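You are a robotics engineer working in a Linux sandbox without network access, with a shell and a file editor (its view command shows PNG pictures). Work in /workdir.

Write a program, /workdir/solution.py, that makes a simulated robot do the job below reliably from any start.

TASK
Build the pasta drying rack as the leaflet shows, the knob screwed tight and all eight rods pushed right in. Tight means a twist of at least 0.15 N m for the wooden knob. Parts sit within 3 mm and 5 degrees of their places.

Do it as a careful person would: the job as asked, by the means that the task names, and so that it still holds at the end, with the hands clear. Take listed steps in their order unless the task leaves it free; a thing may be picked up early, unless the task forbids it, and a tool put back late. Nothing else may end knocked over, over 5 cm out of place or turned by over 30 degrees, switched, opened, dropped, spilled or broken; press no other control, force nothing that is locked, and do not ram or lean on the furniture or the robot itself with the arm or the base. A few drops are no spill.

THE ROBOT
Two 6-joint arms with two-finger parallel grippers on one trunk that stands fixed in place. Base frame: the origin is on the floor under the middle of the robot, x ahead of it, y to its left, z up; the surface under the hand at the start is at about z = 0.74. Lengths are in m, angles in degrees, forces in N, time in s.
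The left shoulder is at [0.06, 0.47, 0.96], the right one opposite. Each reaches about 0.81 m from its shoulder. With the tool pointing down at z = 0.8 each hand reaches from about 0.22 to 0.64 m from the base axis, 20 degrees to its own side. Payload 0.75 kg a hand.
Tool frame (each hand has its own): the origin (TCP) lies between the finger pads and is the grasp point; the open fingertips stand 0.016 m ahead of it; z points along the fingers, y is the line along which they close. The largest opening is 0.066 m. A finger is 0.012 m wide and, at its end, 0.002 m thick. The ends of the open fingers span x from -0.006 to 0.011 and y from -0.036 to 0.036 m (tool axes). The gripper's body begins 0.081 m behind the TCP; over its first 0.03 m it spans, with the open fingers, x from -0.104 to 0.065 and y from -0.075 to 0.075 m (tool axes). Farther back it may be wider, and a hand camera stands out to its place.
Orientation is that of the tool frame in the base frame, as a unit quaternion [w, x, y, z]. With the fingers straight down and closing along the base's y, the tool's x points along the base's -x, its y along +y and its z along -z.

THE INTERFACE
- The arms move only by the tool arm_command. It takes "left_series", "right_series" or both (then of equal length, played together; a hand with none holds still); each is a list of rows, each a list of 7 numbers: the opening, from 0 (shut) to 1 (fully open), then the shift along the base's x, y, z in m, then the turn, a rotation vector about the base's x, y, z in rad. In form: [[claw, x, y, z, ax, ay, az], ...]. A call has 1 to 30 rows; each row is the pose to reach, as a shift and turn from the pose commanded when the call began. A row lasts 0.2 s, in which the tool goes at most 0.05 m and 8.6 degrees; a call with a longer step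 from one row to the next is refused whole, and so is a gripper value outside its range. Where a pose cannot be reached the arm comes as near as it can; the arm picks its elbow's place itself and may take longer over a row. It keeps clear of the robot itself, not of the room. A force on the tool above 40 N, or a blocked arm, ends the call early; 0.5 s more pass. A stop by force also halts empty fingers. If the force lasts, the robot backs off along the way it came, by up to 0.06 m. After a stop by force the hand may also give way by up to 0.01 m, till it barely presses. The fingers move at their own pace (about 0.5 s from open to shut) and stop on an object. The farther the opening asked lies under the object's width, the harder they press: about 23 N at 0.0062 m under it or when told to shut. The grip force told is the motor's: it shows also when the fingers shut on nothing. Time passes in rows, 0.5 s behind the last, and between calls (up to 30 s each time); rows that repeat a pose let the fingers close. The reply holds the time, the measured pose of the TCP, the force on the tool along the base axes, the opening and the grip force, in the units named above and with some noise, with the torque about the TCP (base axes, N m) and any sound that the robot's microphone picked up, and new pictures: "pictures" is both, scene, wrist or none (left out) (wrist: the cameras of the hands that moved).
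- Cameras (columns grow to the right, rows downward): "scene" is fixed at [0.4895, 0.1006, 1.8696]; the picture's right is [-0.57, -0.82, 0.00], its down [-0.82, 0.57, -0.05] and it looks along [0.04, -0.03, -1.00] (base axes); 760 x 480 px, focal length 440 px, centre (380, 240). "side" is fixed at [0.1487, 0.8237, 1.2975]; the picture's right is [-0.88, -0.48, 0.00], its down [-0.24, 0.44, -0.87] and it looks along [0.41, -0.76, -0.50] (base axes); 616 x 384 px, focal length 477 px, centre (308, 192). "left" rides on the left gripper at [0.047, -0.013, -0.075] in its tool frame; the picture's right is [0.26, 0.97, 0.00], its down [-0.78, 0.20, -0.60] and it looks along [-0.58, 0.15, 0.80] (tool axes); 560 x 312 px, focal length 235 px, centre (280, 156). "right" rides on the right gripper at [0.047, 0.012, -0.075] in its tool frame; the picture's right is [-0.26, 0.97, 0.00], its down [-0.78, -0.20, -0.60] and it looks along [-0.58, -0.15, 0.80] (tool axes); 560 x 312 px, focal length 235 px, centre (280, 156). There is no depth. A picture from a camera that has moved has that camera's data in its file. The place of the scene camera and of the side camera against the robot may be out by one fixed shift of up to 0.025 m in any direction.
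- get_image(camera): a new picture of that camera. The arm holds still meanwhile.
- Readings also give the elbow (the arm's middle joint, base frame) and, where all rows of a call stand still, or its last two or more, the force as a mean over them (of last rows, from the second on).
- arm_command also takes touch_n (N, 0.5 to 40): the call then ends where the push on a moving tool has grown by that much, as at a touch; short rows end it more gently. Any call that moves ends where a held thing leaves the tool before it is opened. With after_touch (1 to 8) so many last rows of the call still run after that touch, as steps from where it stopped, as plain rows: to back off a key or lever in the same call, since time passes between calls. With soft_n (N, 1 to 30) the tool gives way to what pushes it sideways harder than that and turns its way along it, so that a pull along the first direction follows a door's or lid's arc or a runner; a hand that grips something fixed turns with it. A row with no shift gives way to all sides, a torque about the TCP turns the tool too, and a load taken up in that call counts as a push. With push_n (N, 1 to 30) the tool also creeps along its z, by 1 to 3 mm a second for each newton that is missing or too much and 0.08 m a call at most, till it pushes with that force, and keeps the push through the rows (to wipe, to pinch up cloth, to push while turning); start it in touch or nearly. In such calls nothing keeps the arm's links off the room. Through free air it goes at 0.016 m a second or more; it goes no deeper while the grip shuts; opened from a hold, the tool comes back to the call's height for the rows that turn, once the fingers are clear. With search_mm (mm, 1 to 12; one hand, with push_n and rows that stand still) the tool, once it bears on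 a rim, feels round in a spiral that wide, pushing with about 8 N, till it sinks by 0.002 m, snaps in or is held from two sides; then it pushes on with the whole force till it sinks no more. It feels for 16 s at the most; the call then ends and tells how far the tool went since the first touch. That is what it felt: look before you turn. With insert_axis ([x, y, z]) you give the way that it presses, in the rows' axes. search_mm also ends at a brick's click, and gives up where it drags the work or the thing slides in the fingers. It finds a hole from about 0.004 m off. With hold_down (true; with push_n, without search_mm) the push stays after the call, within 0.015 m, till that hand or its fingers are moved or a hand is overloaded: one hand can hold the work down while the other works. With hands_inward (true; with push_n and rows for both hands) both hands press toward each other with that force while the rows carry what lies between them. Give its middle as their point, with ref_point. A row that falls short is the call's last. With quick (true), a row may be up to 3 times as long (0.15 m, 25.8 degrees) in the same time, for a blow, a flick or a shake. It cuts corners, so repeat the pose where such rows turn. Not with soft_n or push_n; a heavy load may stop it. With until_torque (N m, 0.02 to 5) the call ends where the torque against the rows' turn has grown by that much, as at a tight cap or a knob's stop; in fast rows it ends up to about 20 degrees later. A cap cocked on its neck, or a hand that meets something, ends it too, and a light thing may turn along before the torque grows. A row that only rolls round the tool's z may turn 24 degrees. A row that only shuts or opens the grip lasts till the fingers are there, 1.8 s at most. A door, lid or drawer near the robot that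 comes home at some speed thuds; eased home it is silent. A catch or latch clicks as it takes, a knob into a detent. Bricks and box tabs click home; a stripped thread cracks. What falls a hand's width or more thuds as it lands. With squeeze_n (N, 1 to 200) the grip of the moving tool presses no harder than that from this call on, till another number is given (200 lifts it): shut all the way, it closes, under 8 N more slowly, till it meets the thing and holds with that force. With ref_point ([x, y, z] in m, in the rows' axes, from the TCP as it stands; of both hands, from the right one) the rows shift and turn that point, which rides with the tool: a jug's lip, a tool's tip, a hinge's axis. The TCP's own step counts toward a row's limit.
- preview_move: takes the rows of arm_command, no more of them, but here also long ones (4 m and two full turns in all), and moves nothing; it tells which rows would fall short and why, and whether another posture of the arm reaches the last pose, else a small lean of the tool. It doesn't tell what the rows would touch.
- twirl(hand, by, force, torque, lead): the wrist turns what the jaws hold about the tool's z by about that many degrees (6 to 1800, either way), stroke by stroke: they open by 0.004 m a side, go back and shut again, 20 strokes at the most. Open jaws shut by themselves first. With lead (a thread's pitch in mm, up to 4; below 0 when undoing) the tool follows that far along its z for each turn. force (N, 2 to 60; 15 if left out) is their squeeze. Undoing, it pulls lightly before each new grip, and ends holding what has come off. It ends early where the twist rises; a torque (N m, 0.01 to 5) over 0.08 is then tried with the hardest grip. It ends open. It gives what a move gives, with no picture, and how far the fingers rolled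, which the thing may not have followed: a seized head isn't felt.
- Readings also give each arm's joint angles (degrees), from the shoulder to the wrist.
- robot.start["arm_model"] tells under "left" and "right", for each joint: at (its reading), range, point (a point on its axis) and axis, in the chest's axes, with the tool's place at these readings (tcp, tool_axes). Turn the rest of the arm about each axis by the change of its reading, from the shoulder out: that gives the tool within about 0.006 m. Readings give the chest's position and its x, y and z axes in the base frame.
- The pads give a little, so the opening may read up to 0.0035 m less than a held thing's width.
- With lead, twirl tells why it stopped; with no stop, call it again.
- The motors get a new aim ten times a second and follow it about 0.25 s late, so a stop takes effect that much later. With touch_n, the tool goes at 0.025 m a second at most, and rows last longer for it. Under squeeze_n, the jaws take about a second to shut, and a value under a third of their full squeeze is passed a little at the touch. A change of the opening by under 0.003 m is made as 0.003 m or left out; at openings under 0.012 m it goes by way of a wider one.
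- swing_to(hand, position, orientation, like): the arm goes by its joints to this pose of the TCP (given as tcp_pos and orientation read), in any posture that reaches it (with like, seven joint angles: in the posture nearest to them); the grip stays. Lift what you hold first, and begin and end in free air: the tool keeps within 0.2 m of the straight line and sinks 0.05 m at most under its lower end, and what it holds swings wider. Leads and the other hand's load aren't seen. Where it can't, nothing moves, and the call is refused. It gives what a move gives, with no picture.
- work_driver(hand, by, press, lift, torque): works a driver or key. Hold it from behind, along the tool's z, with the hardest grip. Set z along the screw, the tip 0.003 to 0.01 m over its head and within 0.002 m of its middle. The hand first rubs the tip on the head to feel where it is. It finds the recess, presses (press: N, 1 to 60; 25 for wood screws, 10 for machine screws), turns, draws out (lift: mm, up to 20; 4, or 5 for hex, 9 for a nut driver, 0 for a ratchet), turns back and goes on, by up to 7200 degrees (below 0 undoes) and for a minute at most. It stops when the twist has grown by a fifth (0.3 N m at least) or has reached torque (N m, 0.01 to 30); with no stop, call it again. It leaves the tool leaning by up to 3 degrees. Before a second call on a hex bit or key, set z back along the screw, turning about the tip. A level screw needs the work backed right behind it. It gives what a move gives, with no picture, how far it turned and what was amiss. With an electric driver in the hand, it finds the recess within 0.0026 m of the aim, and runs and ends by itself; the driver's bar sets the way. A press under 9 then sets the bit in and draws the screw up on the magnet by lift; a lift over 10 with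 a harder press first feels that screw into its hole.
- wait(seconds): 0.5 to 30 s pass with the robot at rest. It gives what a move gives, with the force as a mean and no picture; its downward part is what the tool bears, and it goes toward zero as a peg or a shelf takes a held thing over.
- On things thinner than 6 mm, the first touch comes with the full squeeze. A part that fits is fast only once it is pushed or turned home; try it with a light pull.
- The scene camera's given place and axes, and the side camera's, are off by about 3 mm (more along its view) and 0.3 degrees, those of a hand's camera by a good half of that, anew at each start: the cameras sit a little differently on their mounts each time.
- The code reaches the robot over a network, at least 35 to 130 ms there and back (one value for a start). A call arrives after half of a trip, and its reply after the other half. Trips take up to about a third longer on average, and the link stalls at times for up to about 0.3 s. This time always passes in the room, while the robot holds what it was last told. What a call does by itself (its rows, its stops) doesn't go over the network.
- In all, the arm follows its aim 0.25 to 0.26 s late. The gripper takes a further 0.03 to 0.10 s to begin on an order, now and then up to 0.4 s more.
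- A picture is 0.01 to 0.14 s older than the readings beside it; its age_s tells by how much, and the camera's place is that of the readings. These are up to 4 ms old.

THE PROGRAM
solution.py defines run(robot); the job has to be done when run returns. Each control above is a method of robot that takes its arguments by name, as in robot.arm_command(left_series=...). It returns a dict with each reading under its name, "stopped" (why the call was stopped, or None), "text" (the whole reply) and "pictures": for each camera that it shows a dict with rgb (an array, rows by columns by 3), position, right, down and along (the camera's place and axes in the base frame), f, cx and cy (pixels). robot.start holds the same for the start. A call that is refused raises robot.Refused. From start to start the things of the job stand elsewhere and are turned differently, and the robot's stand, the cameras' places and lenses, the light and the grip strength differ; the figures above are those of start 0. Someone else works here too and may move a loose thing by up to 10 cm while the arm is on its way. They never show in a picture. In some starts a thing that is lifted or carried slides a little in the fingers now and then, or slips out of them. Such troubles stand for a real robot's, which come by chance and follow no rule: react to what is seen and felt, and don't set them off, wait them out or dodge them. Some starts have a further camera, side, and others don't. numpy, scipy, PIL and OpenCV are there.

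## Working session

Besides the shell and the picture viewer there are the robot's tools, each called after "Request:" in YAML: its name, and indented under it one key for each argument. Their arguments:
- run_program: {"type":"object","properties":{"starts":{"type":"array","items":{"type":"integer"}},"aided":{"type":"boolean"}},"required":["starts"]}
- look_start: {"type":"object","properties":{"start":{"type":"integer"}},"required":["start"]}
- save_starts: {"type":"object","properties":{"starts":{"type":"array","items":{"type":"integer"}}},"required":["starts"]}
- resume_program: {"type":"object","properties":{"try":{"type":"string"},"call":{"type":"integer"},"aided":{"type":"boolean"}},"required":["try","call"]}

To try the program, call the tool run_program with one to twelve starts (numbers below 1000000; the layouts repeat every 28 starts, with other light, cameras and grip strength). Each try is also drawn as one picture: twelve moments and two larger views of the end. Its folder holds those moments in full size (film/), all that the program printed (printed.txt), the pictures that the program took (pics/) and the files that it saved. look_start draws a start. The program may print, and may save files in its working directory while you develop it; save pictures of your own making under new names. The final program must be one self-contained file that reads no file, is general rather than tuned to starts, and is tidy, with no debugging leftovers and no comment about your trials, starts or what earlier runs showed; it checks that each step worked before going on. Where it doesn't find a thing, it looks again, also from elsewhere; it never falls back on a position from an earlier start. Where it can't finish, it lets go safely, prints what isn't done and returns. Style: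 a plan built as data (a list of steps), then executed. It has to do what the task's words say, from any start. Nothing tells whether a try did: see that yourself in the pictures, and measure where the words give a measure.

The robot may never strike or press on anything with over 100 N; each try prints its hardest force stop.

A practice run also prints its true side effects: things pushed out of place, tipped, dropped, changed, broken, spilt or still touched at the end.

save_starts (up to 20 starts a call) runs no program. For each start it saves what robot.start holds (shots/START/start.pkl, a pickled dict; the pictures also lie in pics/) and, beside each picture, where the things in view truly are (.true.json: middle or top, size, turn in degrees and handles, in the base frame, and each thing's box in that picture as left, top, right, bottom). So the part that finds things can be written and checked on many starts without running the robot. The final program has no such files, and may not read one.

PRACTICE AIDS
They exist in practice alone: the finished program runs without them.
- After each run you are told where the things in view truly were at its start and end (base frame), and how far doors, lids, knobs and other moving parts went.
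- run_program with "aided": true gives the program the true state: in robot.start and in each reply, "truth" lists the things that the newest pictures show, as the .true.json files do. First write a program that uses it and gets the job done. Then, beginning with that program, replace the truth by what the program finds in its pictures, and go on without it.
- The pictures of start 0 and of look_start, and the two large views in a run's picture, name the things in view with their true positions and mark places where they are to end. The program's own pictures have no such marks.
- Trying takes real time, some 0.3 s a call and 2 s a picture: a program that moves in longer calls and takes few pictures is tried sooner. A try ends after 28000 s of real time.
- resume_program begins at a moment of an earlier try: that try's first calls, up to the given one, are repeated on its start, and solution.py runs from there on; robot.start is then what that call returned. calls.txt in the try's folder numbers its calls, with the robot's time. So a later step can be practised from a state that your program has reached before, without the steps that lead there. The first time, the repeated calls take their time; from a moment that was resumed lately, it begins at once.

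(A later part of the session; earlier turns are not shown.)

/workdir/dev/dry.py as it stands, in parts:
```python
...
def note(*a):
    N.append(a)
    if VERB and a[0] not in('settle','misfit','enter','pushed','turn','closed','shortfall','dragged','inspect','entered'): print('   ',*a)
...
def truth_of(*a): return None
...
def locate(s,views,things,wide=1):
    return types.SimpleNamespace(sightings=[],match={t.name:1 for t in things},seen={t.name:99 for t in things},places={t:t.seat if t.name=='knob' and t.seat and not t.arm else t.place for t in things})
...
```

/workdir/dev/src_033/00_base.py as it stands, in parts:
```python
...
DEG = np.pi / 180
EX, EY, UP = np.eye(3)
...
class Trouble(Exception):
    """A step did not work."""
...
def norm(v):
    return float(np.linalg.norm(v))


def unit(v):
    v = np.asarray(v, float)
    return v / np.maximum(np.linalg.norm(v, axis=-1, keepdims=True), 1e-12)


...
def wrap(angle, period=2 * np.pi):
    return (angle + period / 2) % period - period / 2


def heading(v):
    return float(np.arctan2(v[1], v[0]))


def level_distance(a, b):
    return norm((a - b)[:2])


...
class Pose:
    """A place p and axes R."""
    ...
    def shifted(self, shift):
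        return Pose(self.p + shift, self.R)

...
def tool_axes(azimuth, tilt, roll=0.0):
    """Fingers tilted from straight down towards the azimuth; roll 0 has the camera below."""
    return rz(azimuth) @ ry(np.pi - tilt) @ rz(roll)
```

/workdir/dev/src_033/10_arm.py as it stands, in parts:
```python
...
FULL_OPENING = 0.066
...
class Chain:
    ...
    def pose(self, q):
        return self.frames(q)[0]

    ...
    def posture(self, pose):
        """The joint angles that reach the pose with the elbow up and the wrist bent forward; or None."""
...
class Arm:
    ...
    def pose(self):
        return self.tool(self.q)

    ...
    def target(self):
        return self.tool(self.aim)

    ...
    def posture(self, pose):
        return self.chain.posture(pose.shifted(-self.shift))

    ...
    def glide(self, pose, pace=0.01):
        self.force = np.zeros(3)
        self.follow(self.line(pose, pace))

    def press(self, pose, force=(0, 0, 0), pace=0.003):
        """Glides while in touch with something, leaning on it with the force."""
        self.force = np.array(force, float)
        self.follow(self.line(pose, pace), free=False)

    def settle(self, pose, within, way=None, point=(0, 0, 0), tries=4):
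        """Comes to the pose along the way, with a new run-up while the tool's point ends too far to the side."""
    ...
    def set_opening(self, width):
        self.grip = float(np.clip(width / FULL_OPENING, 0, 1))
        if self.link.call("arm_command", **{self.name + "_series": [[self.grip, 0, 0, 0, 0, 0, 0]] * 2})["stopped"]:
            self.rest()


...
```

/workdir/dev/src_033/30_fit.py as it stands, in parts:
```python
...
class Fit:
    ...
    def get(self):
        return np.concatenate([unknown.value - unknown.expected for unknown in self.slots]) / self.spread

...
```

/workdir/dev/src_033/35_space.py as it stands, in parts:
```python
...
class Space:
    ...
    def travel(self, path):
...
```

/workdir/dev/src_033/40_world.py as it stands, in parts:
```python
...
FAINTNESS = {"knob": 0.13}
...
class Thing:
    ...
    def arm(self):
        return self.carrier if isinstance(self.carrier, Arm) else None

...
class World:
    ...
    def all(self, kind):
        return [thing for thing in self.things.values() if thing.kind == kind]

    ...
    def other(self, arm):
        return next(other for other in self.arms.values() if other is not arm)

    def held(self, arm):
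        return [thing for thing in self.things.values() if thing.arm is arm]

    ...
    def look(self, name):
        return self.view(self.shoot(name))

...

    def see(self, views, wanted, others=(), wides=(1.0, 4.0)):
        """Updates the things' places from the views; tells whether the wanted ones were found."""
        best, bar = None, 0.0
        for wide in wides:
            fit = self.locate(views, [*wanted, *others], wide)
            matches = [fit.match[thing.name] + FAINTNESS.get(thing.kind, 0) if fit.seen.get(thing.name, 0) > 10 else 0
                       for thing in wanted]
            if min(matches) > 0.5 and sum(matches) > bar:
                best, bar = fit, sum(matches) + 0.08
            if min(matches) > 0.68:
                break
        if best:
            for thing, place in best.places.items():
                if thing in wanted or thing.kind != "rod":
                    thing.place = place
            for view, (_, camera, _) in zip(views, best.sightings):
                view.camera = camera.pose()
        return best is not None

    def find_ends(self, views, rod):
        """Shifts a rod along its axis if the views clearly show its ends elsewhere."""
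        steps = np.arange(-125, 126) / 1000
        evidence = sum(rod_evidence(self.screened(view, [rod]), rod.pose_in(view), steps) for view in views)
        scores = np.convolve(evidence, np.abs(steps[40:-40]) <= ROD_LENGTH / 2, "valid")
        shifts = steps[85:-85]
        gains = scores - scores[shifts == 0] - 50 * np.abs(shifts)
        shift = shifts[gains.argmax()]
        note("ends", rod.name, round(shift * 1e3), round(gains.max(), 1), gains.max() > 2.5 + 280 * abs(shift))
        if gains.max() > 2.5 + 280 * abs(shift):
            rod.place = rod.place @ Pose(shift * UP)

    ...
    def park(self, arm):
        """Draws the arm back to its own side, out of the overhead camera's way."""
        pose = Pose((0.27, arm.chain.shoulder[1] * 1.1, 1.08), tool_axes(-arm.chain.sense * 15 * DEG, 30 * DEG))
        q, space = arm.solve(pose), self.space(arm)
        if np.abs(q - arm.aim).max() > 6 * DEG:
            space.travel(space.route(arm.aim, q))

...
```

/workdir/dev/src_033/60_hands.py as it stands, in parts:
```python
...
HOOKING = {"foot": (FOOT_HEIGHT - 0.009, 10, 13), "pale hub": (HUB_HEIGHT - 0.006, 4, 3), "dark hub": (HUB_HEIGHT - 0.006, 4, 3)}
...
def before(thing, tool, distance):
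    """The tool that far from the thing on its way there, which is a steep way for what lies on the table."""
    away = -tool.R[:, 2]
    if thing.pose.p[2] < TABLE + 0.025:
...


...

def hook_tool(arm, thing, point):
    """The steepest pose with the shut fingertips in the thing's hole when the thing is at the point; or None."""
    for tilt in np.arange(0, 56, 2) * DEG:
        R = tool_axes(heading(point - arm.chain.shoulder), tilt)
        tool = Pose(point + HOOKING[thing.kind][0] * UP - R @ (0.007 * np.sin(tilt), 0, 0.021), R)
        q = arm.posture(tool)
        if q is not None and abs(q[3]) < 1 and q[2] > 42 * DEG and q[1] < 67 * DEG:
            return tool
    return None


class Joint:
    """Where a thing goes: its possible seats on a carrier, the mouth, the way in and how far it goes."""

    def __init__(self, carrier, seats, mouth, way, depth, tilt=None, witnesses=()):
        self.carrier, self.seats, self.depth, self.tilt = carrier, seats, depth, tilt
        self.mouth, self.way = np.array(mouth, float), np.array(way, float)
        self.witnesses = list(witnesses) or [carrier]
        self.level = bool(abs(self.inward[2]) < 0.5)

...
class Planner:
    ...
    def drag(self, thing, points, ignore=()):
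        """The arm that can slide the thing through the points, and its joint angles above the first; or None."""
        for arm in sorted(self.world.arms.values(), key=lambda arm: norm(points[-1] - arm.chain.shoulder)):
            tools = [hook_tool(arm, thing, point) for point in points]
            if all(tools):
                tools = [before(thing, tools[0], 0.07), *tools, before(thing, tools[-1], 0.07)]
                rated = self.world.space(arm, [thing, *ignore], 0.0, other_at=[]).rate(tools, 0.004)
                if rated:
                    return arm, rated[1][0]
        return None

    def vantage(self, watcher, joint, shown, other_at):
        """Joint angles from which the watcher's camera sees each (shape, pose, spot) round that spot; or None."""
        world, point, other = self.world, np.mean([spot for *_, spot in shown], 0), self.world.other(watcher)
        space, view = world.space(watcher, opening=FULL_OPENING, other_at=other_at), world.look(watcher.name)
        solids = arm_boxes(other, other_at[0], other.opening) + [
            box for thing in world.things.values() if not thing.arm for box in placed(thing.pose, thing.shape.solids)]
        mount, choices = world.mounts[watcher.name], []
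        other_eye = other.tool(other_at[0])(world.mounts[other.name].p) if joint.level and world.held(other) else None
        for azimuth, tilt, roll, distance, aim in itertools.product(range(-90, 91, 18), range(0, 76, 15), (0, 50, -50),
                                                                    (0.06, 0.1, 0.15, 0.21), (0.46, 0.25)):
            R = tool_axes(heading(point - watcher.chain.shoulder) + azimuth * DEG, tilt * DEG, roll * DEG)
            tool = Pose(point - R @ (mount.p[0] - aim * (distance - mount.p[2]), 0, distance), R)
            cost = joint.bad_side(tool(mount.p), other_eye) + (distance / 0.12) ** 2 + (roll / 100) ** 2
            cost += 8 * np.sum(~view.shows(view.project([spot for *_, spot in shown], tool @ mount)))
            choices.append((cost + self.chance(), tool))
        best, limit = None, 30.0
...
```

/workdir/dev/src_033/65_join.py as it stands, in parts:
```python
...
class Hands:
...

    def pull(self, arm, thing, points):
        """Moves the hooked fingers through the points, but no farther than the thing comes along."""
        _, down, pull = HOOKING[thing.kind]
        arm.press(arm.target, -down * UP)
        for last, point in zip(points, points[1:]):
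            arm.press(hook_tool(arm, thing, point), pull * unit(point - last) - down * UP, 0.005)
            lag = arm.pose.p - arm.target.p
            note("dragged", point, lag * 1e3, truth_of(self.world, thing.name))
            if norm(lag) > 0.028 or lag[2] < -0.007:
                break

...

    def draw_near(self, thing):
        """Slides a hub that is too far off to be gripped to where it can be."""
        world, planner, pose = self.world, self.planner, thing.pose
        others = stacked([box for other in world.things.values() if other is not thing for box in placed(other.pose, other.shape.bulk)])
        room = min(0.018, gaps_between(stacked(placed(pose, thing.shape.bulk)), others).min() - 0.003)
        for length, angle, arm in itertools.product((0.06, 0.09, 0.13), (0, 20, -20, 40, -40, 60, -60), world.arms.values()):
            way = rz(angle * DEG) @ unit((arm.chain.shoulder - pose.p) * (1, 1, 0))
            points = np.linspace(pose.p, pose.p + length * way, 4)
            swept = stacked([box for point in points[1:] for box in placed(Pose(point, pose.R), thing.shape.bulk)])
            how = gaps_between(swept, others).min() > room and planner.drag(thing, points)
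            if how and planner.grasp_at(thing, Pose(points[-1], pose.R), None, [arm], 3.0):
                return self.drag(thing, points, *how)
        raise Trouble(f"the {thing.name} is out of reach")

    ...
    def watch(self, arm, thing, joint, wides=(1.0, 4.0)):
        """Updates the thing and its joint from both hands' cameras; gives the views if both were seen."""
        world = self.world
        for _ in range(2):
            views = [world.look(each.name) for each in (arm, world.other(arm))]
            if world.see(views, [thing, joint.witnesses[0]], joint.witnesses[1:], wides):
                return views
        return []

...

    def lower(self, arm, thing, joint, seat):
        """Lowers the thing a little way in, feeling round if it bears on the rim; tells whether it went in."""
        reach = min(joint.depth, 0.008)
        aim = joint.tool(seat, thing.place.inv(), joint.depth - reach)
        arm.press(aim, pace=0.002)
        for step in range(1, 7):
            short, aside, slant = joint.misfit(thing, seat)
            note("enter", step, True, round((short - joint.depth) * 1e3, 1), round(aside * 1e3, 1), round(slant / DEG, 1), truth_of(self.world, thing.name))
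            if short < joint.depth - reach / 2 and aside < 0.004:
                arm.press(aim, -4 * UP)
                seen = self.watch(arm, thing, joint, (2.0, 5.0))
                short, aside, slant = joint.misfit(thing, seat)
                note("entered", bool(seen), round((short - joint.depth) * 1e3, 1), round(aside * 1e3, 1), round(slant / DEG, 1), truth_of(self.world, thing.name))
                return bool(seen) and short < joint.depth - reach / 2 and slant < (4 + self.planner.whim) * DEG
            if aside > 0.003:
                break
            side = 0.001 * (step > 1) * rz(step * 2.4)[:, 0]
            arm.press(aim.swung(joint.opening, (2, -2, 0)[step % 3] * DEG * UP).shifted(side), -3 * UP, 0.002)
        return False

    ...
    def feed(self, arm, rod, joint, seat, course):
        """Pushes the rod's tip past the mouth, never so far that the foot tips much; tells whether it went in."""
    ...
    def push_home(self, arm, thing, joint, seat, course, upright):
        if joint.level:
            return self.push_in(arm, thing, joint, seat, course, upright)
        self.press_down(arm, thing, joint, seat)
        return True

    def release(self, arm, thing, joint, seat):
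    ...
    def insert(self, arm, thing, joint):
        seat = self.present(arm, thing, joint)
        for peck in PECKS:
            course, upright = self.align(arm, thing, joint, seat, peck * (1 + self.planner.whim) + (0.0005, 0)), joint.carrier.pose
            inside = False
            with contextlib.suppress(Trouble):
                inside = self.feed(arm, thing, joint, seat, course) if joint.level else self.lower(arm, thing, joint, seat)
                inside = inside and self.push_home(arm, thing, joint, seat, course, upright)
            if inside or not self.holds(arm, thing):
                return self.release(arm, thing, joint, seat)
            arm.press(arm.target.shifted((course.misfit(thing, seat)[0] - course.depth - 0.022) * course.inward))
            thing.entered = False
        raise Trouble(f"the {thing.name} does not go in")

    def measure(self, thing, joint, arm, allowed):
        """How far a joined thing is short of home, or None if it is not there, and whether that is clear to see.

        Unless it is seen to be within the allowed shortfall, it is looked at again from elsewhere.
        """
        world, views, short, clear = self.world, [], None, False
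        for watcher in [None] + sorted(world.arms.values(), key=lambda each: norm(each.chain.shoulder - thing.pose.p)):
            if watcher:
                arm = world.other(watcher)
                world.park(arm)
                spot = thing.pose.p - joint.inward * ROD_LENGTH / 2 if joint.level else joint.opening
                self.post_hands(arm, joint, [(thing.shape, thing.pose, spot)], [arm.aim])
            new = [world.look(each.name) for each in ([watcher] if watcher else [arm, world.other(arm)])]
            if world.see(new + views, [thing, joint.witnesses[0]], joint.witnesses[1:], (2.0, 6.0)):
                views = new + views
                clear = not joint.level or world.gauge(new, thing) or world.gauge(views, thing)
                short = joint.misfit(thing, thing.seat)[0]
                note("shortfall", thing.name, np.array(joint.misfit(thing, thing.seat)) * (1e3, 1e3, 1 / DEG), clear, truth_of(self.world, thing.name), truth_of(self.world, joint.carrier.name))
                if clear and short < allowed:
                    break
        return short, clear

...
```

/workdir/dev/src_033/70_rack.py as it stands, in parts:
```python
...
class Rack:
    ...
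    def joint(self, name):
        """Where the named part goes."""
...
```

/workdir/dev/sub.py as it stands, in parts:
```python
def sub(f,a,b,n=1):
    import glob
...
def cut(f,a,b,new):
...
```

```bash
cd /workdir; cat > dev/ed2.py <<'EOF'
from sub import *
cut('40','    def see(self, views','    def find_ends','''    def see(self, views, wanted, others=(), wides=(1.0, 4.0), witnessed=False, least=0.5):
        """Updates the things' places; tells whether the wanted ones were found and, if 'witnessed', one of the others."""
        best, bar = None, 0.0
        for wide in wides:
            fit = self.locate(views, [*wanted, *others], wide)
            matches = [fit.match[thing.name] + FAINTNESS.get(thing.kind, 0) if fit.seen.get(thing.name, 0) > 10 else 0
                       for thing in [*wanted, *others]]
            matches = matches[:len(wanted)] + ([max(matches[len(wanted):])] if witnessed else [])
            if min(matches) > least and sum(matches) > bar:
                best, bar = fit, sum(matches) + 0.08
            if best and min(matches) > 0.68:
                break
        if best:
            for thing, place in best.places.items():
                if thing in wanted or thing.kind != "rod":
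                    thing.place = place
            for view, (_, camera, _) in zip(views, best.sightings):
                view.camera = camera.pose()
        return best is not None

''')
sub('65','world.see(views, [thing, joint.witnesses[0]], joint.witnesses[1:], wides)','world.see(views, [thing], joint.witnesses, wides, witnessed=True)')
sub('65','world.see(new + views, [thing, joint.witnesses[0]], joint.witnesses[1:], (2.0, 6.0))','world.see(new + views, [thing], joint.witnesses, (2.0, 6.0), witnessed=True)')
sub('60','if joint.level and world.held(other) else None','if world.held(other) else None')
cut('60','def hook_tool','class Joint','''def hook_tools(arm, thing, points):
    """The steepest poses with the shut fingertips in the thing's hole while the thing is at the points; or None.

    The fingertips go well into the foot's socket only from corner to corner.
    """
    tools, first = [], heading(points[0] - arm.chain.shoulder)
    corner = first + wrap(thing.pose.yaw + 45 * DEG - first, np.pi / 2)
    for point in points:
        azimuth = heading(point - arm.chain.shoulder)
        for tilt in np.arange(0, 56, 2) * DEG:
            R = tool_axes(azimuth, tilt, (azimuth - corner) * (thing.kind == "foot"))
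            tip = tool_axes(azimuth, tilt) @ (0.007 * np.sin(tilt), 0, 0.021)
            tool = Pose(point + HOOKING[thing.kind][0] * UP - tip, R)
            q = arm.posture(tool)
            if q is not None and abs(q[3]) < 1 and q[2] > 42 * DEG and q[1] < 67 * DEG:
                tools.append(tool)
                break
        else:
            return None
    return tools


''')
sub('60','''            tools = [hook_tool(arm, thing, point) for point in points]
            if all(tools):''','''            tools = hook_tools(arm, thing, points)
            if tools:''')
cut('65','    def pull(self','    def draw_near','''    def pull(self, arm, thing, tools, ways):
        """Moves the hooked fingers through the poses, but no farther than the thing comes along."""
        _, down, pull = HOOKING[thing.kind]
        arm.press(arm.target, -down * UP)
        for tool, way in zip(tools, ways):
            arm.press(tool, pull * way - down * UP, 0.005)
            lag = arm.pose.p - arm.target.p
            note("dragged", tool.p, lag * 1e3, truth_of(self.world, thing.name))
            if norm(lag) > 0.028 or lag[2] < -0.007:
                break

    def drag(self, thing, points, arm, first):
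        """Slides a thing through the points, with the shut fingertips in its hole."""
        world, least = self.world, 0.75 if thing.kind == "foot" else 0.5
        world.park(world.other(arm))
        arm.set_opening(FULL_OPENING)
        world.travel(arm, first)
        if not world.see([world.look(arm.name)], [thing], wides=(2, 5)) or level_distance(thing.pose.p, points[0]) > 0.015:
            thing.missing = True
            raise Trouble(f"the {thing.name} is not where it was")
        tools = hook_tools(arm, thing, [thing.pose.p, *points[1:]]) or hook_tools(arm, thing, points)
        arm.set_opening(0)
        arm.settle(tools[0].shifted(0.018 * UP), 0.001, -UP)
        try:
            arm.press(tools[0])
            if world.see([world.look(arm.name)], [thing], wides=(2,), least=least):
                self.pull(arm, thing, tools[1:], unit(np.diff(points, axis=0)))
        finally:
            thing.place = Pose(arm.pose((0, 0, 0.019)) * (1, 1, 0) + thing.pose.p[2] * UP, thing.pose.R)
            arm.press(arm.pose)
            arm.glide(before(thing, arm.pose, 0.07))
            arm.set_opening(FULL_OPENING)
        thing.missing = not world.see([world.look(arm.name)], [thing], wides=(5, 15), least=least)
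        if thing.missing:
            raise Trouble(f"the {thing.name} did not come along")

''')
sub('65','''    def lower(self, arm, thing, joint, seat):
        """Lowers the thing a little way in, feeling round if it bears on the rim; tells whether it went in."""''','''    def lower(self, arm, thing, joint, seat, radius):
        """Lowers the thing a little way in, feeling round so widely if it bears on the rim; tells whether it went in."""''')
sub('65','''            if aside > 0.003:
                break
            side = 0.001 * (step > 1)''','''            if aside > 0.002 + radius:
                break
            side = radius * (step > 1)''')
sub('65','''                inside = self.feed(arm, thing, joint, seat, course) if joint.level else self.lower(arm, thing, joint, seat)
''','''                if joint.level:
                    inside = self.feed(arm, thing, joint, seat, course)
                else:
                    inside = self.lower(arm, thing, joint, seat, 0.001 + norm(peck))
''')
EOF
cd dev; python3 ed2.py; cd ..; grep -n "hook_tool\b" dev/src/* dev/dry.py; cat dev/dry.py; cat dev/src/35_space.py
```

```text
# dry.py a b : whole plan with an ideal robot and perfect perception
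exec(open('/workdir/dev/load.py').read())
import types
VERB=len(sys.argv)>3
N=[]; VT=float(os.environ.get('VT',7))
def note(*a):
    N.append(a)
    if VERB and a[0] not in('settle','misfit','enter','pushed','turn','closed','shortfall','dragged','inspect','entered'): print('   ',*a)
def keep_fit(*a): pass
def checkpoint(*a): pass
def servo_log(*a): pass
def truth_of(*a): return None
Chain.slack=lambda s,q:(np.zeros(6),np.zeros(6))
STIFFNESS=np.full(6,1e9)
class Fake:
    class Refused(Exception): pass
    def __init__(s,st):
        s.start=dict(st); s.r=dict(st); s.t=0; s.calls=0; s.pics=0; s.turned=0
        s.ch={h:Chain(st,h) for h in HANDS}; s.q={h:np.array(st[h+'_joint angles'])[MOVING_JOINTS]*DEG for h in HANDS}; s.g={h:1. for h in HANDS}
    def reply(s,dt):
        s.t+=dt+.6; s.calls+=1; r={'stopped':None,'time_s':s.t}
        for h in HANDS:
            r[h+'_joint angles']=np.insert(s.q[h]/DEG,2,0); r[h+'_tcp_pos']=s.ch[h].pose(s.q[h]).p
            r[h+'_moment']=[0,0,.3 if s.turned>7*2*np.pi else 0]
        return r
    def arm_command(s,**k):
        h=[h for h in HANDS if h+'_series' in k][0]; rows=np.array(k[h+'_series']); P=s.ch[h].pose(s.q[h]); q0=s.q[h]
        for row in rows:
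            q=s.ch[h].posture(Pose(P.p+row[1:4],turn(row[4:])@P.R))
            if q is None or np.abs(q-s.q[h]).max()>1: print('BAD ROW',h,s.q[h]/DEG,q); q=s.q[h] if q is None else q
            s.q[h]=q
        if s.g[h]==0 and np.abs(q0-s.q[h])[:5].max()<.01 and s.W.things['knob'].carrier is s.W.things['post']: s.turned+=abs(q0[5]-s.q[h][5])
        r=s.reply(.2*len(rows))
        if rows[-1,0]!=s.g[h]:
            s.g[h]=rows[-1,0]; r[h+'_opening']=s.g[h]*.066
            if s.g[h]==0:
                p=s.ch[h].pose(s.q[h])((0,0,.008)); t=min((t for t in s.W.things.values() if t.kind in WIDTHS),key=lambda t:min(norm(t.pose((0,0,z))-p) for z in GRIP_POINTS[t.kind]))
                r[h+'_opening']=WIDTHS[t.kind]-.001 if min(norm(t.pose((0,0,z))-p) for z in GRIP_POINTS[t.kind])<.025 else 0
        return r
    def swing_to(s,hand,position,orientation,like):
        s.q[hand]=np.array(like)[MOVING_JOINTS]*DEG; return s.reply(1.5)
def shoot(s,n): s.link.robot.pics+=1; return types.SimpleNamespace(name=n)
_V={}; _view=World.view
def fview(s,shot):
    if shot.name not in HANDS: return shot
    if shot.name not in _V:
        v=View(s.link.robot.start['pictures'][shot.name],s.mounts[shot.name]); v.mask_fingers(Pose(),FULL_OPENING); v.name=shot.name; _V[shot.name]=v
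    return _V[shot.name]
World.find_ends=lambda *a:0; World.shoot=shoot; World.view=fview; World.gauge=lambda s,v,r:len(v)>2 or len(N)%3>0
Joint.beyond=lambda s,c:0.
def locate(s,views,things,wide=1):
    return types.SimpleNamespace(sightings=[],match={t.name:1 for t in things},seen={t.name:99 for t in things},places={t:t.seat if t.name=='knob' and t.seat and not t.arm else t.place for t in things})
World.locate=locate; Lookout.review=lambda s:None
def dry(k):
    st=pickle.load(open(f'/workdir/shots/{k}/start.pkl','rb')); F=Fake(st); W=World(Link(F)); F.W=W
    TT={}
    for f in glob.glob(f'/workdir/shots/{k}/pics/*.true.json'):
        for t in json.load(open(f))['things']: TT[t['name'],tuple(t['centre'])]=t
    T=truth_things([t for t in TT.values() if t['name']!='leaflet'])
    def survey(s):
        W.things={n:Thing(n,P) for n,P in T.items() if n in SHAPES or n[:3] in('rod','res')}
        v=View(st['pictures']['scene'],W.overhead); W.things['leaflet']=Thing('leaflet',Search(v,'leaflet').best()[1])
        for a in W.arms.values(): a.rest(); W.park(a)
    Lookout.survey=survey; N.clear(); t0=time.process_time()
    if len(T)<17: print(k,'only',sorted(T)); return
    try: build(Rack(W),PLAN)
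    except Exception: print(traceback.format_exc()[-900:])
    print(k,'cpu',round(time.process_time()-t0),'sim',round(F.t),'calls',F.calls,'pics',F.pics,'foot',W.things['foot'].pose.p[:2],[a[3] for a in N if a[0]=='drag'],[a[1] for a in N if a[0]=='shift'],'fetch',[a[1:3] for a in N if a[0]=='fetch' and a[2]>3],'vant',' '.join(str((a[2],*a[3])).replace(' ','').replace('0.','.').replace('np.float64','') for a in N if a[0]=='vantage' and (not a[3] or a[3][1]) and a[2]>VT),set(str(a[1]) for a in N if a[0]=='TROUBLE'),flush=True)
if __name__=='__main__':
  for k in (range(int(sys.argv[1]),int(sys.argv[2])) if ',' not in sys.argv[1] else eval(sys.argv[1])): dry(k)


# ---------------------------------------------------------------- keeping clear of things

def span(x, y, z):
    """A box from its limits in mm."""
    limits = np.array([sorted(x), sorted(y), sorted(z)]) / 1000
    return Pose(limits.mean(1)), (limits[:, 1] - limits[:, 0]) / 2


HAND_BODY = [span((-27, 27), (-76, 76), (-108, -78)), span((-33, 33), (-35, 35), (-215, -108)),
             span((-108, -52), (-24, 24), (-150, -96)), span((-52, -27), (-15, 15), (-150, -112)),
             span((27, 66), (-25, 25), (-104, -72))]
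FINGER = [((-25, 25), (5, 29), (-78, -30)), ((-18, 17), (1, 22), (-30, -8)), ((-12, 12), (0, 14), (-8, 8)),
          ((-8, 8), (0, 8), (8, 15)), ((-6, 6), (0, 4), (15, 20))]


def finger_boxes(opening):
    return [span(x, side * (np.array(y) + opening * 500), z) for side in (1, -1) for x, y, z in FINGER]


def limb(a, b, half):
    z = unit(b - a)
    y = unit([-z[1], z[0] + 1e-9, 0])
    return Pose((a + b) / 2, np.array([skew(y) @ z, y, z]).T), np.array([half, half, norm(b - a) / 2 + 0.02])


def arm_boxes(arm, q, opening):
    """Boxes round the upper arm, the forearm, the hand's body and its fingers."""
    tool, points, _ = arm.chain.frames(q)
    points = points + arm.shift
    return [limb(points[1], points[2], 0.05), limb(points[2], points[3], 0.038)] + \
        placed(tool.shifted(arm.shift), HAND_BODY + finger_boxes(opening))


def stacked(boxes):
    return np.array([at.p for at, _ in boxes]), np.array([at.R for at, _ in boxes]), np.array([half for _, half in boxes])


def gaps_between(mine, theirs, most=0.08):
    """For each box of one stack, a lower bound on its distance from another stack; below 0 they overlap."""
    (p, R, a), (o, S, b) = mine, theirs
    beyond = np.maximum(np.abs(np.einsum("mij,nmi->nmj", S, p[:, None] - o)) - b, 0)
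    i, j = np.nonzero(np.linalg.norm(beyond, axis=2) - np.linalg.norm(a, axis=1)[:, None] < most)
    A, B = R[i].transpose(0, 2, 1), S[j].transpose(0, 2, 1)
    crossed = A[:, :, None, [1, 2, 0]] * B[:, None, :, [2, 0, 1]] - A[:, :, None, [2, 0, 1]] * B[:, None, :, [1, 2, 0]]
    axes = np.concatenate([A, B, unit(crossed.reshape(-1, 9, 3) + 1e-9)], 1)
    apart = np.abs(axes @ (o[j] - p[i])[..., None]) - np.abs(axes @ R[i]) @ a[i][..., None] - np.abs(axes @ S[j]) @ b[j][..., None]
    gaps = np.full(len(p), most)
    np.minimum.at(gaps, i, apart.max(1)[:, 0])
    return gaps


class Space:
    """The room that one arm has, with its fingers at an opening and perhaps a load."""

    SWEEP = np.array([0.65, 0.65, 0.5, 0.25, 0.3, 0.15])

    def __init__(self, arm, opening, obstacles, load=()):
        self.arm = arm
        self.kit = stacked([(at, half + 0.006) for at, half in HAND_BODY] + finger_boxes(opening) + list(load))
        self.obstacles = stacked(obstacles)
        self.low = np.maximum(arm.chain.low + 7 * DEG, np.array([-100, -70, 24, -180, 12, -180]) * DEG) + arm.zero
        self.high = np.minimum(arm.chain.high - DEG, np.array([100, 90, 155, 168, 114, 168]) * DEG) + arm.zero

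    def gaps(self, q):
        tool, points, axes = self.arm.chain.frames(q)
        points = points + self.arm.shift
        limbs = stacked([limb(points[1], points[2], 0.056), limb(points[2], points[3], 0.044)])
        kit = tool(self.kit[0]) + self.arm.shift, tool.R @ self.kit[1], self.kit[2]
        off_waist_axis = (points[3] - points[0]) @ np.cross(axes[1], UP) - 0.07
        return np.r_[gaps_between([np.concatenate(pair) for pair in zip(limbs, kit)], self.obstacles), off_waist_axis]

    def gap(self, q):
        return self.gaps(q).min()

    def awkward(self, q):
        """How near the joints are to a straight wrist, a straight elbow or their limits."""
        shortfalls = np.r_[(30 * DEG - q[4]) / (10 * DEG), (58 * DEG - q[2]) / (14 * DEG),
                           1 - np.minimum(q - self.low, self.high - q) / (15 * DEG)]
        return float((np.maximum(shortfalls, 0) ** 2).sum())

    def rate(self, poses, least=0.0015, limit=np.inf):
        """The cost of passing through the poses, and the joint angles at each; or None."""
        chain = list(itertools.takewhile(self.allows, map(self.arm.posture, poses)))
        if len(chain) < len(poses) or np.abs(np.diff(chain, axis=0)).max(initial=0) > 1.3:
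            return None
        cost = max(map(self.awkward, chain))
        if cost >= limit:
            return None
        gaps = np.min([self.gaps(q) for q in chain], 0)
        cost += (max(0, 0.02 - gaps[:2 + len(HAND_BODY)].min()) / 0.01) ** 2
        return (cost, chain) if gaps.min() > least and cost < limit else None

    def allows(self, q):
        return q is not None and bool(np.all(q > self.low) and np.all(q < self.high))

    def length(self, a, b):
        return np.linalg.norm((b - a) * self.SWEEP, axis=-1)

    def advance(self, a, b, margin):
        """The share of the way from a to b that keeps the margin."""
        length, share, good = max(self.length(a, b), 1e-6), 0.0, 0.0
        while True:
            spare = self.gap(a + (b - a) * share) - margin(a + (b - a) * share)
            if spare < 0 or share == 1:
                return good if spare < 0 else 1.0
            good, share = share, min(1.0, share + max(0.7 * spare, 0.008) / length)

    def route(self, start, goal):
        """Joint angles to pass, in straight joint moves, with as much clearance as is to be had."""
        for clearance, growth, effort in ((0.025, 0.12, 250), (0.018, 0.05, 300), (0.01, 0.02, 600)):
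            path = self.grow(start, goal, clearance, growth, effort)
            if path:
                return path
        raise Trouble(f"the {self.arm.name} arm finds no free way")

    def grow(self, start, goal, clearance, growth, effort):
        """A route by two random trees that grow together; or None."""
        ends = [(q, self.gap(q) - 0.002) for q in (start, goal)]

        def margin(q):
            return min(clearance, *(gap + growth * self.length(q, end) for end, gap in ends))

        def cleared(a, b):
            return self.advance(a, b, margin) == 1

        if cleared(start, goal):
            return [start, goal]
        random = np.random.default_rng(1)
        trees = [[[start]], [[goal]]]
        for count in range(effort):
            grown, other = trees[count % 2], trees[1 - count % 2]
            middle = start + (goal - start) * random.random()
            aim = middle + random.normal(size=6) * random.uniform(0.02, 0.1 + count / 1000) / self.SWEEP
            aim, tips = np.clip(aim - (0, 0.15, 0, 0, 0, 0), self.low, self.high), []
            for tree in (grown, other):
                branch = tree[int(np.argmin(self.length(np.array([way[-1] for way in tree]), aim)))]
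                share = self.advance(branch[-1], aim, margin)
                if share == 0:
                    break
                aim = branch[-1] + (aim - branch[-1]) * share
                tree.append(branch + [aim])
                tips.append(tree[-1])
            if len(tips) == 2 and share == 1:
                path = tips[0] + tips[1][-2::-1]
                return self.shortened(path if count % 2 == 0 else path[::-1], cleared, random)
        return None

    def shortened(self, path, cleared, random):
        for _ in range(40):
            if len(path) > 2:
                i, j = sorted(random.choice(len(path) - 1, 2, replace=False))
                a, b = (path[k] + (path[k + 1] - path[k]) * np.clip(random.uniform(-0.5, 1.5), 0, 1) for k in (i, j))
                if cleared(a, b):
                    path = path[:i + 1] + [a, b] + path[j + 1:]
                    path = path[:1] + [q for before, q in zip(path, path[1:]) if self.length(before, q) > 1e-9]
        kept = path[:1]
        for q, after in zip(path[1:], path[2:]):
            if not cleared(kept[-1], after):
                kept.append(q)
        return kept + path[-1:]

    def travel(self, path):
        arm, run = self.arm, []
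        for a, b in zip(path, path[1:]):
            count = int(max(self.length(a, b) / 0.04, np.abs(b - a).max() / (7 * DEG))) + 1
            run += [a + (b - a) * (i + 1) / count for i in range(count)]
        arm.force = np.zeros(3)
        arm.follow(run)
        if np.abs(arm.q - arm.aim).max() > 12 * DEG:
            arm.rest()
            raise Trouble(f"the {arm.name} arm was held up on its way")
```

```bash
cd /workdir; export OMP_NUM_THREADS=1; (VT=8 python3 dev/dry.py 0 14 > /tmp/d1.txt 2>&1 &) ; VT=8 timeout 570 python3 dev/dry.py 14 28 > /tmp/d2.txt 2>&1; sleep 5; cat /tmp/d1.txt /tmp/d2.txt | grep -v "^The rack" | cut -c1-260
```

```text
0 cpu 28 sim 987 calls 389 pics 238 foot [0.32 0.07] [[]] ['pale hub'] fetch [('knob', 4.7)] vant (9.2,[.0,.0,.4],134,2,188,3.0) set()
1 cpu 26 sim 952 calls 376 pics 233 foot [0.3  0.06] [[]] [] fetch [] vant  set()
2 cpu 27 sim 902 calls 356 pics 232 foot [0.38 0.1 ] [] [] fetch [('knob', 8.0), ('rod 6', 7.6)] vant (12.1,[.4,.0,.5],110,-24,220,.5) (1.1,[.3,.0,.5],108,-16,212,.0) set()
3 cpu 27 sim 947 calls 380 pics 237 foot [ 0.34 -0.09] [['spacer'], []] [] fetch [] vant  set()
4 cpu 27 sim 934 calls 373 pics 233 foot [ 0.32 -0.07] [[]] [] fetch [('dark hub', 5.4)] vant  set()
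5 cpu 25 sim 931 calls 369 pics 233 foot [0.34 0.09] [[]] [] fetch [('dark hub', 3.7)] vant  set()
6 cpu 28 sim 876 calls 355 pics 234 foot [ 0.38 -0.11] [] ['dark hub'] fetch [('dark hub', 9.1), ('rod 1', 8.3)] vant (12.3,[.4,.0,.5],109,-26,219,.2) (1.1,[.0,.7,.2],40,22,265,.0) (9.6,[.2,.0,.6],109,-14,212,.3) set()
7 cpu 28 sim 936 calls 373 pics 233 foot [0.32 0.07] [[]] [] fetch [] vant (8.3,[.3,.0,.0],52,-13,230,.5) set()
8 cpu 25 sim 916 calls 367 pics 233 foot [0.32 0.07] [[]] [] fetch [] vant (9.3,[.3,.0,.0],50,-12,231,1.4) set()
9 cpu 26 sim 913 calls 370 pics 233 foot [0.32 0.07] [[]] [] fetch [('dark hub', 3.8)] vant (8.6,[.0,.0,.3],123,-7,218,1.7) (8.9,[.3,.0,.0],128,-19,209,.3) set()
10 cpu 28 sim 963 calls 379 pics 233 foot [0.3  0.06] [[]] [] fetch [] vant  set()
11 cpu 28 sim 915 calls 366 pics 233 foot [0.34 0.09] [[]] [] fetch [('rod 3', 3.3)] vant  set()
12 cpu 25 sim 945 calls 373 pics 233 foot [0.34 0.09] [[]] [] fetch [('pale hub', 3.1), ('dark hub', 5.9)] vant  set()
13 cpu 37 sim 1042 calls 407 pics 240 foot [0.32 0.11] [[]] ['pale hub', 'knob'] fetch [('rod 5', 6.1)] vant  set()
14 cpu 26 sim 905 calls 367 pics 233 foot [0.34 0.09] [[]] [] fetch [] vant  set()
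15 cpu 28 sim 971 calls 385 pics 237 foot [ 0.32 -0.07] [['spacer'], []] [] fetch [] vant  set()
16 cpu 27 sim 904 calls 368 pics 233 foot [0.3  0.06] [[]] [] fetch [('knob', 3.5)] vant (16.6,[.6,.0,.4],131,-37,195,.1) set()
17 cpu 26 sim 927 calls 372 pics 233 foot [0.32 0.07] [[]] [] fetch [('post', 6.6)] vant (8.3,[.2,.0,.4],92,-18,210,.0) set()
18 cpu 28 sim 971 calls 389 pics 238 foot [0.32 0.07] [[]] ['pale hub'] fetch [] vant  set()
19 cpu 29 sim 946 calls 375 pics 233 foot [ 0.32 -0.07] [[]] [] fetch [('rod 6', 3.3)] vant  set()
20 cpu 26 sim 1016 calls 395 pics 237 foot [0.34 0.09] [['pale hub'], []] [] fetch [('rod 8', 4.7)] vant (15.1,[.0,1.0,.0],20,-3,307,.2) set()
21 cpu 28 sim 935 calls 372 pics 233 foot [ 0.32 -0.07] [[]] [] fetch [] vant  set()
22 cpu 27 sim 945 calls 377 pics 233 foot [ 0.32 -0.07] [[]] [] fetch [] vant (8.6,[.3,.0,.0],55,-16,226,.5) (1.9,[.0,.0,.3],134,-5,179,4.5) set()
23 cpu 30 sim 945 calls 374 pics 233 foot [0.32 0.07] [[]] [] fetch [] vant (8.6,[.2,.0,.3],90,-18,210,.8) set()
24 cpu 30 sim 939 calls 375 pics 233 foot [ 0.32 -0.07] [[]] [] fetch [] vant  set()
25 cpu 27 sim 918 calls 370 pics 233 foot [ 0.3  -0.06] [[]] [] fetch [] vant (8.8,[.3,.0,.3],134,-11,176,.4) set()
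26 cpu 31 sim 1013 calls 403 pics 239 foot [ 0.32 -0.07] [[]] ['pale hub', 'dark hub'] fetch [] vant  set()
27 cpu 27 sim 963 calls 389 pics 237 foot [0.32 0.07] [['dark hub'], []] [] fetch [] vant (9.3,[.3,.0,.0],47,-16,211,.7) set()
```

```bash
cd /workdir; cat dev/src/45_search.py dev/src/50_calibrate.py
```

```text
# ---------------------------------------------------------------- searching the table

WORK_AREA = np.array([(0.22, -0.72), (0.95, 0.72)])
ANY = 9.0


def tint(brightness, redness, yellowness):
    """Ranges of a colour's brightness, red over green and green over blue, as logarithms against the table's."""
    return np.array([brightness, redness, yellowness]).T


PALE = tint((0.2, ANY), (-0.17, -0.03), (-0.2, 0.03))
REDDISH = tint((-1.0, 0.0), (0.17, 0.45), (-0.2, 0.25))
BORE = tint((-ANY, -0.8), (-ANY, ANY), (-ANY, ANY)), Shape().box(0.003, 0.003, HUB_HEIGHT - 0.004, HUB_HEIGHT - 0.003)
COLOURS = {
    "leaflet": [(tint((-0.2, ANY), (-0.27, -0.13), (-0.4, -0.2)), None)],
    "foot": [(tint((0.2, ANY), (-0.3, -0.2), (-0.45, -0.3)), None)],
    "spacer": [(tint((-0.8, 0.5), (-0.9, -0.36), (-0.45, -0.15)), None)],
    "pale hub": [(PALE, None), BORE], "dark hub": [(REDDISH, None), BORE], "knob": [(tint((-1.4, 0.45), (0.28, 0.6), (-0.2, 0.55)), None)],
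    "rods on rest": [(PALE, None)], "rod": [(PALE, None)], "post": [(PALE, None)],
    "post in holder": [
        (tint((-0.45, -0.15), (0.035, 0.11), (-0.07, 0.08)), Shape().box(HOLDER_HALF, HOLDER_HALF, 0.029, 0.03)),
        (tint((-0.3, ANY), (-0.2, -0.02), (-0.2, 0.15)), Shape().box(0.008, 0.008, 0.06, 0.25)),
        (tint((-1.0, ANY), (-0.35, -0.13), (-0.5, -0.24)), Shape().box(0.001, 0.001, 0.273, 0.279))],
}


def tints(view):
    tint = np.log(view.image + 4) @ TINTING
    points = np.array([(x, y, TABLE) for x in np.arange(0.28, 0.75, 0.01) for y in np.arange(-0.5, 0.5, 0.01)])
    pixels = view.project(points)
    x, y = pixels[view.shows(pixels) & ~hidden(view.camera.p, points, view.solids)].round().astype(int).T
    return tint - np.median(tint[y, x], 0) if len(x) > 50 else np.zeros_like(tint)


def uncovered(view):
    """Where nothing that is known is in the way."""
    clear = view.clear.copy()
    for at, half in view.solids:
        corners = at(half * list(itertools.product((1, -1), repeat=3)))
        if view.camera.local(corners)[:, 2].min() > 0.02:
            cv2.fillConvexPoly(clear, cv2.convexHull(view.project(corners).round().astype(np.int32)), 0)
    return clear > 0


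class Search:
    """Looks all over the table in one view for a kind of thing in one way of lying, by its colours and its edges."""

    def __init__(self, view, kind, resting=Pose()):
        self.view, self.kind, self.resting = view, kind, resting
        self.random = random = np.random.default_rng(0)
        self.clear, seen = uncovered(view), tints(view)
        shape = Shape().add(SHAPES[kind], resting)
        self.size = max(half.max() for _, half in shape.bulk)
        self.patches = []
        for (low, high), part in COLOURS[kind][:None if resting.lean < 0.3 else 1]:
            apart = (seen - np.clip(seen, low, high)) / (0.1, 0.025, 0.04)
            likeness = np.where(self.clear, np.exp(-0.5 * (apart ** 2).sum(2)), 0.25)
            self.patches.append((cv2.dilate(likeness, None) if self.patches else likeness, self.within(part or shape)))
        points = self.patches[0][1]
        around = points + unit(random.normal(size=points.shape) * (1, 1, 0)) * 0.018
        self.around = around[np.linalg.norm(around[:, None, :2] - points[:, :2], axis=2).min(1) > 0.009][:70]
        lengths = np.linalg.norm(shape.edges[:, 1] - shape.edges[:, 0], axis=1)
        chosen = random.choice(len(lengths), 200 if shape.sharp.mean() > 0.6 else 600, p=lengths / lengths.sum())
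        a, b, *self.faces = shape.edges[chosen].transpose(1, 0, 2)
        self.points, self.ways, self.sharp = a + (b - a) * random.random((len(a), 1)), unit(b - a), shape.sharp[chosen]

    def within(self, shape):
        areas = np.array([np.sort(half)[1:].prod() for _, half in shape.solids])
        boxes = [shape.solids[i] for i in self.random.choice(len(areas), 1500, p=areas / areas.sum())]
        return np.array([at(half * self.random.uniform(-1, 1, 3)) for at, half in boxes])

    def pixels(self, points, places):
        """Where the points show when the thing is at each of the places (x, y, z, yaw)."""
        cos, sin, (x, y, z) = np.cos(places[:, 3:]), np.sin(places[:, 3:]), points.T
        return self.view.project(places[:, None, :3] + np.stack([cos * x - sin * y, sin * x + cos * y, z + 0 * cos], 2))

    def cells(self, pixels):
        columns, rows = np.clip(pixels + 0.5, 0, np.array(self.clear.shape[::-1]) - 1).astype(int).transpose(2, 0, 1)
        return rows, columns

    def shown(self, point):
        """The share of the thing that nothing hides when it is at the point."""
        return self.clear[self.cells(self.pixels(self.patches[0][1], np.r_[point, 0][None]))].mean()

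    def contrast(self, places):
        """How much better the colours suit in the thing than round it."""
        shares = [likeness[self.cells(self.pixels(points[:20 if i else 80], places))].mean(1)
                  for i, (likeness, points) in enumerate(self.patches)]
        shares[0] -= self.patches[0][0][self.cells(self.pixels(self.around, places))].mean(1) / len(shares)
        return np.prod(np.maximum(shares, 0) + 0.05, 0) ** (1 / len(shares))

    def edginess(self, places, reach):
        """The share of the thing's edges that have an edge of the picture near them."""
        (x, y, z), cos, sin = (self.view.camera.p - places[:, :3]).T, np.cos(places[:, 3]), np.sin(places[:, 3])
        eyes = np.c_[cos * x + sin * y, cos * y - sin * x, z]
        one, other = (eyes @ face.T - (self.points * face).sum(1) for face in self.faces)
        shown = np.where(self.sharp, np.maximum(one, other) > 0, one * other < 0)
        pixels = self.pixels(self.points, places)
        along, cells = self.pixels(self.points + 0.001 * self.ways, places) - pixels, self.cells(pixels)
        layers = np.round(np.arctan2(-along[..., 0], along[..., 1]) / (np.pi / 8)).astype(int) % 8
        return (np.where(self.clear[cells], self.view.edge_map(reach)[(layers, *cells)], 0.3) * shown).sum(1) / (shown.sum(1) + 1)

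    def best(self, area=WORK_AREA, heights=lambda places: TABLE):
        """How well the likeliest pose suits the view, from 0 to 2, and that pose; by a narrowing random search."""
        yaw = 50 * DEG if self.kind == "leaflet" else np.pi
        count = int(np.clip(60000 * np.prod(area[1] - area[0]), 3000, 60000))
        places = self.random.uniform((*area[0], 0, -yaw), (*area[1], 0, yaw), (count, 4))
        places[:, 2] = heights(places[:, :2])
        scores = np.concatenate([self.contrast(part) for part in np.array_split(places, 20)])
        places = places[np.argsort(-scores)[:count // 30]]
        for reach, step in ((4, 0.01), (4, 0.006), (2, 0.004), (2, 0.002), (1, 0.001), (1, 0)):
            places[:, :2] = np.clip(places[:, :2], *area)
            places[:, 2] = heights(places[:, :2])
            scores = self.contrast(places) + self.edginess(places, reach)
            order, best = np.argsort(-scores), []
            while len(order) and len(best) < 12:
                best.append(order[0])
                order = order[np.linalg.norm(places[order, :2] - places[order[0], :2], axis=1) > 0.012]
            leaders = places[best]
            jitter = self.random.normal(size=(120, len(best), 4)) * np.geomspace(0.05, 5, 120)[:, None, None]
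            places = (leaders + jitter * step * np.array([1, 1, 0, 0.7 / self.size])).reshape(-1, 4)
        if self.sharp.mean() < 0.6 or self.kind == "leaflet":
            return scores.max(), Pose(leaders[0, :3], rz(leaders[0, 3])) @ self.resting
        return max((self.polished(place + (0, 0, 0, spin * DEG)) for place in leaders[scores[best] > 0.7 * scores.max()][:5]
                    for spin in (0, 30, -30)), key=lambda found: found[0])

    def polished(self, place):
        start = Pose(place[:3], rz(place[3])) @ self.resting
        guess = Guess(start, terms=[(Unknown(spread(3, 0.1, 0.1, min(10, 0.6 / self.size))), carried(Pose(R=start.R)))])
        match = Fit([(self.view, Guess(self.view.camera), [(self.kind, SHAPES[self.kind], guess)])]).search(2).match
        pose = guess.pose() @ self.resting.inv()
        return self.contrast(np.r_[pose.p, pose.yaw][None])[0] + match.get(self.kind, 0), guess.pose()


# ---------------------------------------------------------------- finding the arms' and cameras' errors

ZERO_SPREAD = np.array([1.2, 0.6, 0.6, 3.0, 1.8, 3.0]) * DEG
ARM_SPREAD = np.r_[ZERO_SPREAD, np.full(3, 0.003)]
OVERHEAD_SPREAD = spread(13, 13, 0.35, 0.35)


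def lying(thing, across, spin):
    """Spread of a thing that lies on the table, in its own axes."""
    if thing.kind == "rod":
        return np.r_[np.array([across, 0.1, across]) / 1000, 0.03 * DEG, spin * DEG, 0]
    return spread(across, 0.05, 0.02, spin)


def by_arm_errors(arm, view):
    """How the hand camera's pose changes with the joints' zeros and the arm's place."""
    camera = view.camera
    J = np.c_[arm.chain.jacobian(view.joints[arm.name], camera.p - arm.shift), np.eye(6, 3)]
    return np.kron(np.eye(2), camera.R.T) @ J


class Calibration:
    """Looks at the things with all cameras and finds what makes the pictures agree."""

    SIGHTS = [("foot", 0, 10, 0, 0.24), ("rest", 0, 15, 0, 0.2), ("foot", 25, 35, -30, 0.17),
              ("foot", -30, 30, 70, 0.2), ("foot", -35, 45, 150, 0.22), ("rest", -20, 5, -80, 0.17),
              ("rest", 30, 30, 40, 0.2), ("rest", 0, 40, 150, 0.22), ("foot", 0, 20, -60, 0.28)]

    def __init__(self, world):
        self.world, self.shots = world, []
        self.marks = [thing for thing in world.things.values() if thing.kind not in ("leaflet", "rest") and not thing.missing]
        self.doubt = np.diag(np.r_[ARM_SPREAD, ARM_SPREAD, 0.013, 0.013] ** 2)

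    def find_mount(self, hand, shots):
        """The hand camera's place, from the fingers in its pictures."""
        mount = Guess(self.world.told_mounts[hand], spread(1.6, 3.0, 0.17, 0.17))
        sightings = [(View(shot.picture, mount.base), mount, [("fingers", finger_shape(shot.openings[hand]), Guess(Pose()))])
                     for shot in shots]
        if Fit(sightings).search().match.get("fingers", 0) > 0.4:
            self.world.mounts[hand] = mount.pose()

    def locate_camera(self, shot):
        """Searches for the things in one picture and learns from it; tells whether they were there."""
        world, arm = self.world, self.world.arms[shot.name]
        view = world.view(shot)
        H = np.zeros((6, 20))
        first = 9 * HANDS.index(arm.name)
        H[:, first:first + 9] = by_arm_errors(arm, view)
        H[:3, 18:] = -view.camera.R.T[:, :2]
        noise = np.diag(spread(2.5, 4, 0.5, 0.4) ** 2)
        step, root = Unknown(np.ones(6)), np.linalg.cholesky(H @ self.doubt @ H.T + noise)
        camera = Guess(view.camera, terms=[(step, root)])
        Fit([world.sighting(view, camera, {thing: Guess(thing.pose) for thing in self.marks})]).search(6)
        fit = Fit([world.sighting(view, camera, {thing: Guess(thing.pose, lying(thing, 3, 2)) for thing in self.marks})])
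        fit.refine((6, 4, 3, 2))
        note("cal view", shot.name, round(fit.score), step.value, {str(k): round(v, 2) for k, v in fit.match.items()})
        keep_fit(fit, "cal")
        if fit.score < 40:
            return False
        gain = self.doubt @ H.T @ np.linalg.inv(H @ self.doubt @ H.T + noise + root @ step.doubt @ root.T)
        change = gain @ root @ step.value
        self.doubt -= gain @ H @ self.doubt
        for i, each in enumerate(world.arms.values()):
            each.correct(change[9 * i:9 * i + 9])
        world.overhead = world.overhead.shifted((*change[18:], 0))
        for thing in world.things.values():
            thing.place = thing.place.shifted((*change[18:], 0))
        return True

    def adjust(self, reaches):
        """Fits the arms' errors, the overhead camera and the things to all pictures at once."""
        world = self.world
        errors = {hand: Unknown(ARM_SPREAD) for hand in HANDS}
        for hand, arm in world.arms.items():
            errors[hand].expected = -np.r_[arm.zero, arm.shift]
        overhead = Guess(world.overhead, OVERHEAD_SPREAD)
        overhead.own.expected = world.overhead.step_to(camera_pose(self.shots[0].picture))
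        guesses = {thing: Guess(thing.pose, lying(thing, 4, 3)) for thing in self.marks}
        sightings = []
        for view in map(world.view, self.shots):
            camera = overhead if view.name == "scene" else Guess(
                view.camera, VIEW_JITTER, terms=[(errors[view.name], by_arm_errors(world.arms[view.name], view))])
            shown = {thing: guess for thing, guess in guesses.items() if view.name in HANDS or thing.kind != "rod"}
            sightings.append(world.sighting(view, camera, shown))
        fit = Fit(sightings).refine(reaches)
        for hand, arm in world.arms.items():
            arm.correct(errors[hand].value)
        before, world.overhead = world.overhead, overhead.pose()
        for thing in world.things.values():
            ray = world.overhead.R @ before.local(thing.pose.p)
            seen = Pose(world.overhead.p + ray * (thing.pose.p[2] - world.overhead.p[2]) / ray[2], thing.pose.R)
            thing.place = guesses[thing].pose() if thing in guesses else seen
        note("adjust", {str(k): round(v, 2) for k, v in fit.match.items()}, {h: ((a.zero / DEG).round(2).tolist(), (a.shift * 1e3).round(1).tolist()) for h, a in world.arms.items()}, np.sqrt(np.mean([c.own.value ** 2 for v, c, b in fit.sightings[1:]], 0)) / spread(1, 1, 1, 1))

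    def run(self, overview):
        world = self.world
        self.shots = [overview]
        for arm in world.arms.values():
            shots = [world.shoot(arm.name)]
            self.find_mount(arm.name, shots)
            for kind, *direction in self.SIGHTS:
                if sum(shot.name == arm.name for shot in self.shots) < 6:
                    point = min((thing.pose.p for thing in world.all(kind)), key=lambda p: norm(p - arm.chain.shoulder))
                    shot = world.sight(arm, point, *direction)
                    shots += [shot] if shot else []
                    self.shots += [shot] if shot and self.locate_camera(shot) else []
            self.find_mount(arm.name, shots)
            world.park(arm)
            if sum(shot.name == arm.name for shot in self.shots) < 3:
                raise Trouble(f"the {arm.name} camera does not find the parts")
            self.adjust((8, 6, 4, 3, 2))
        self.adjust((4, 3, 2, 2))
```

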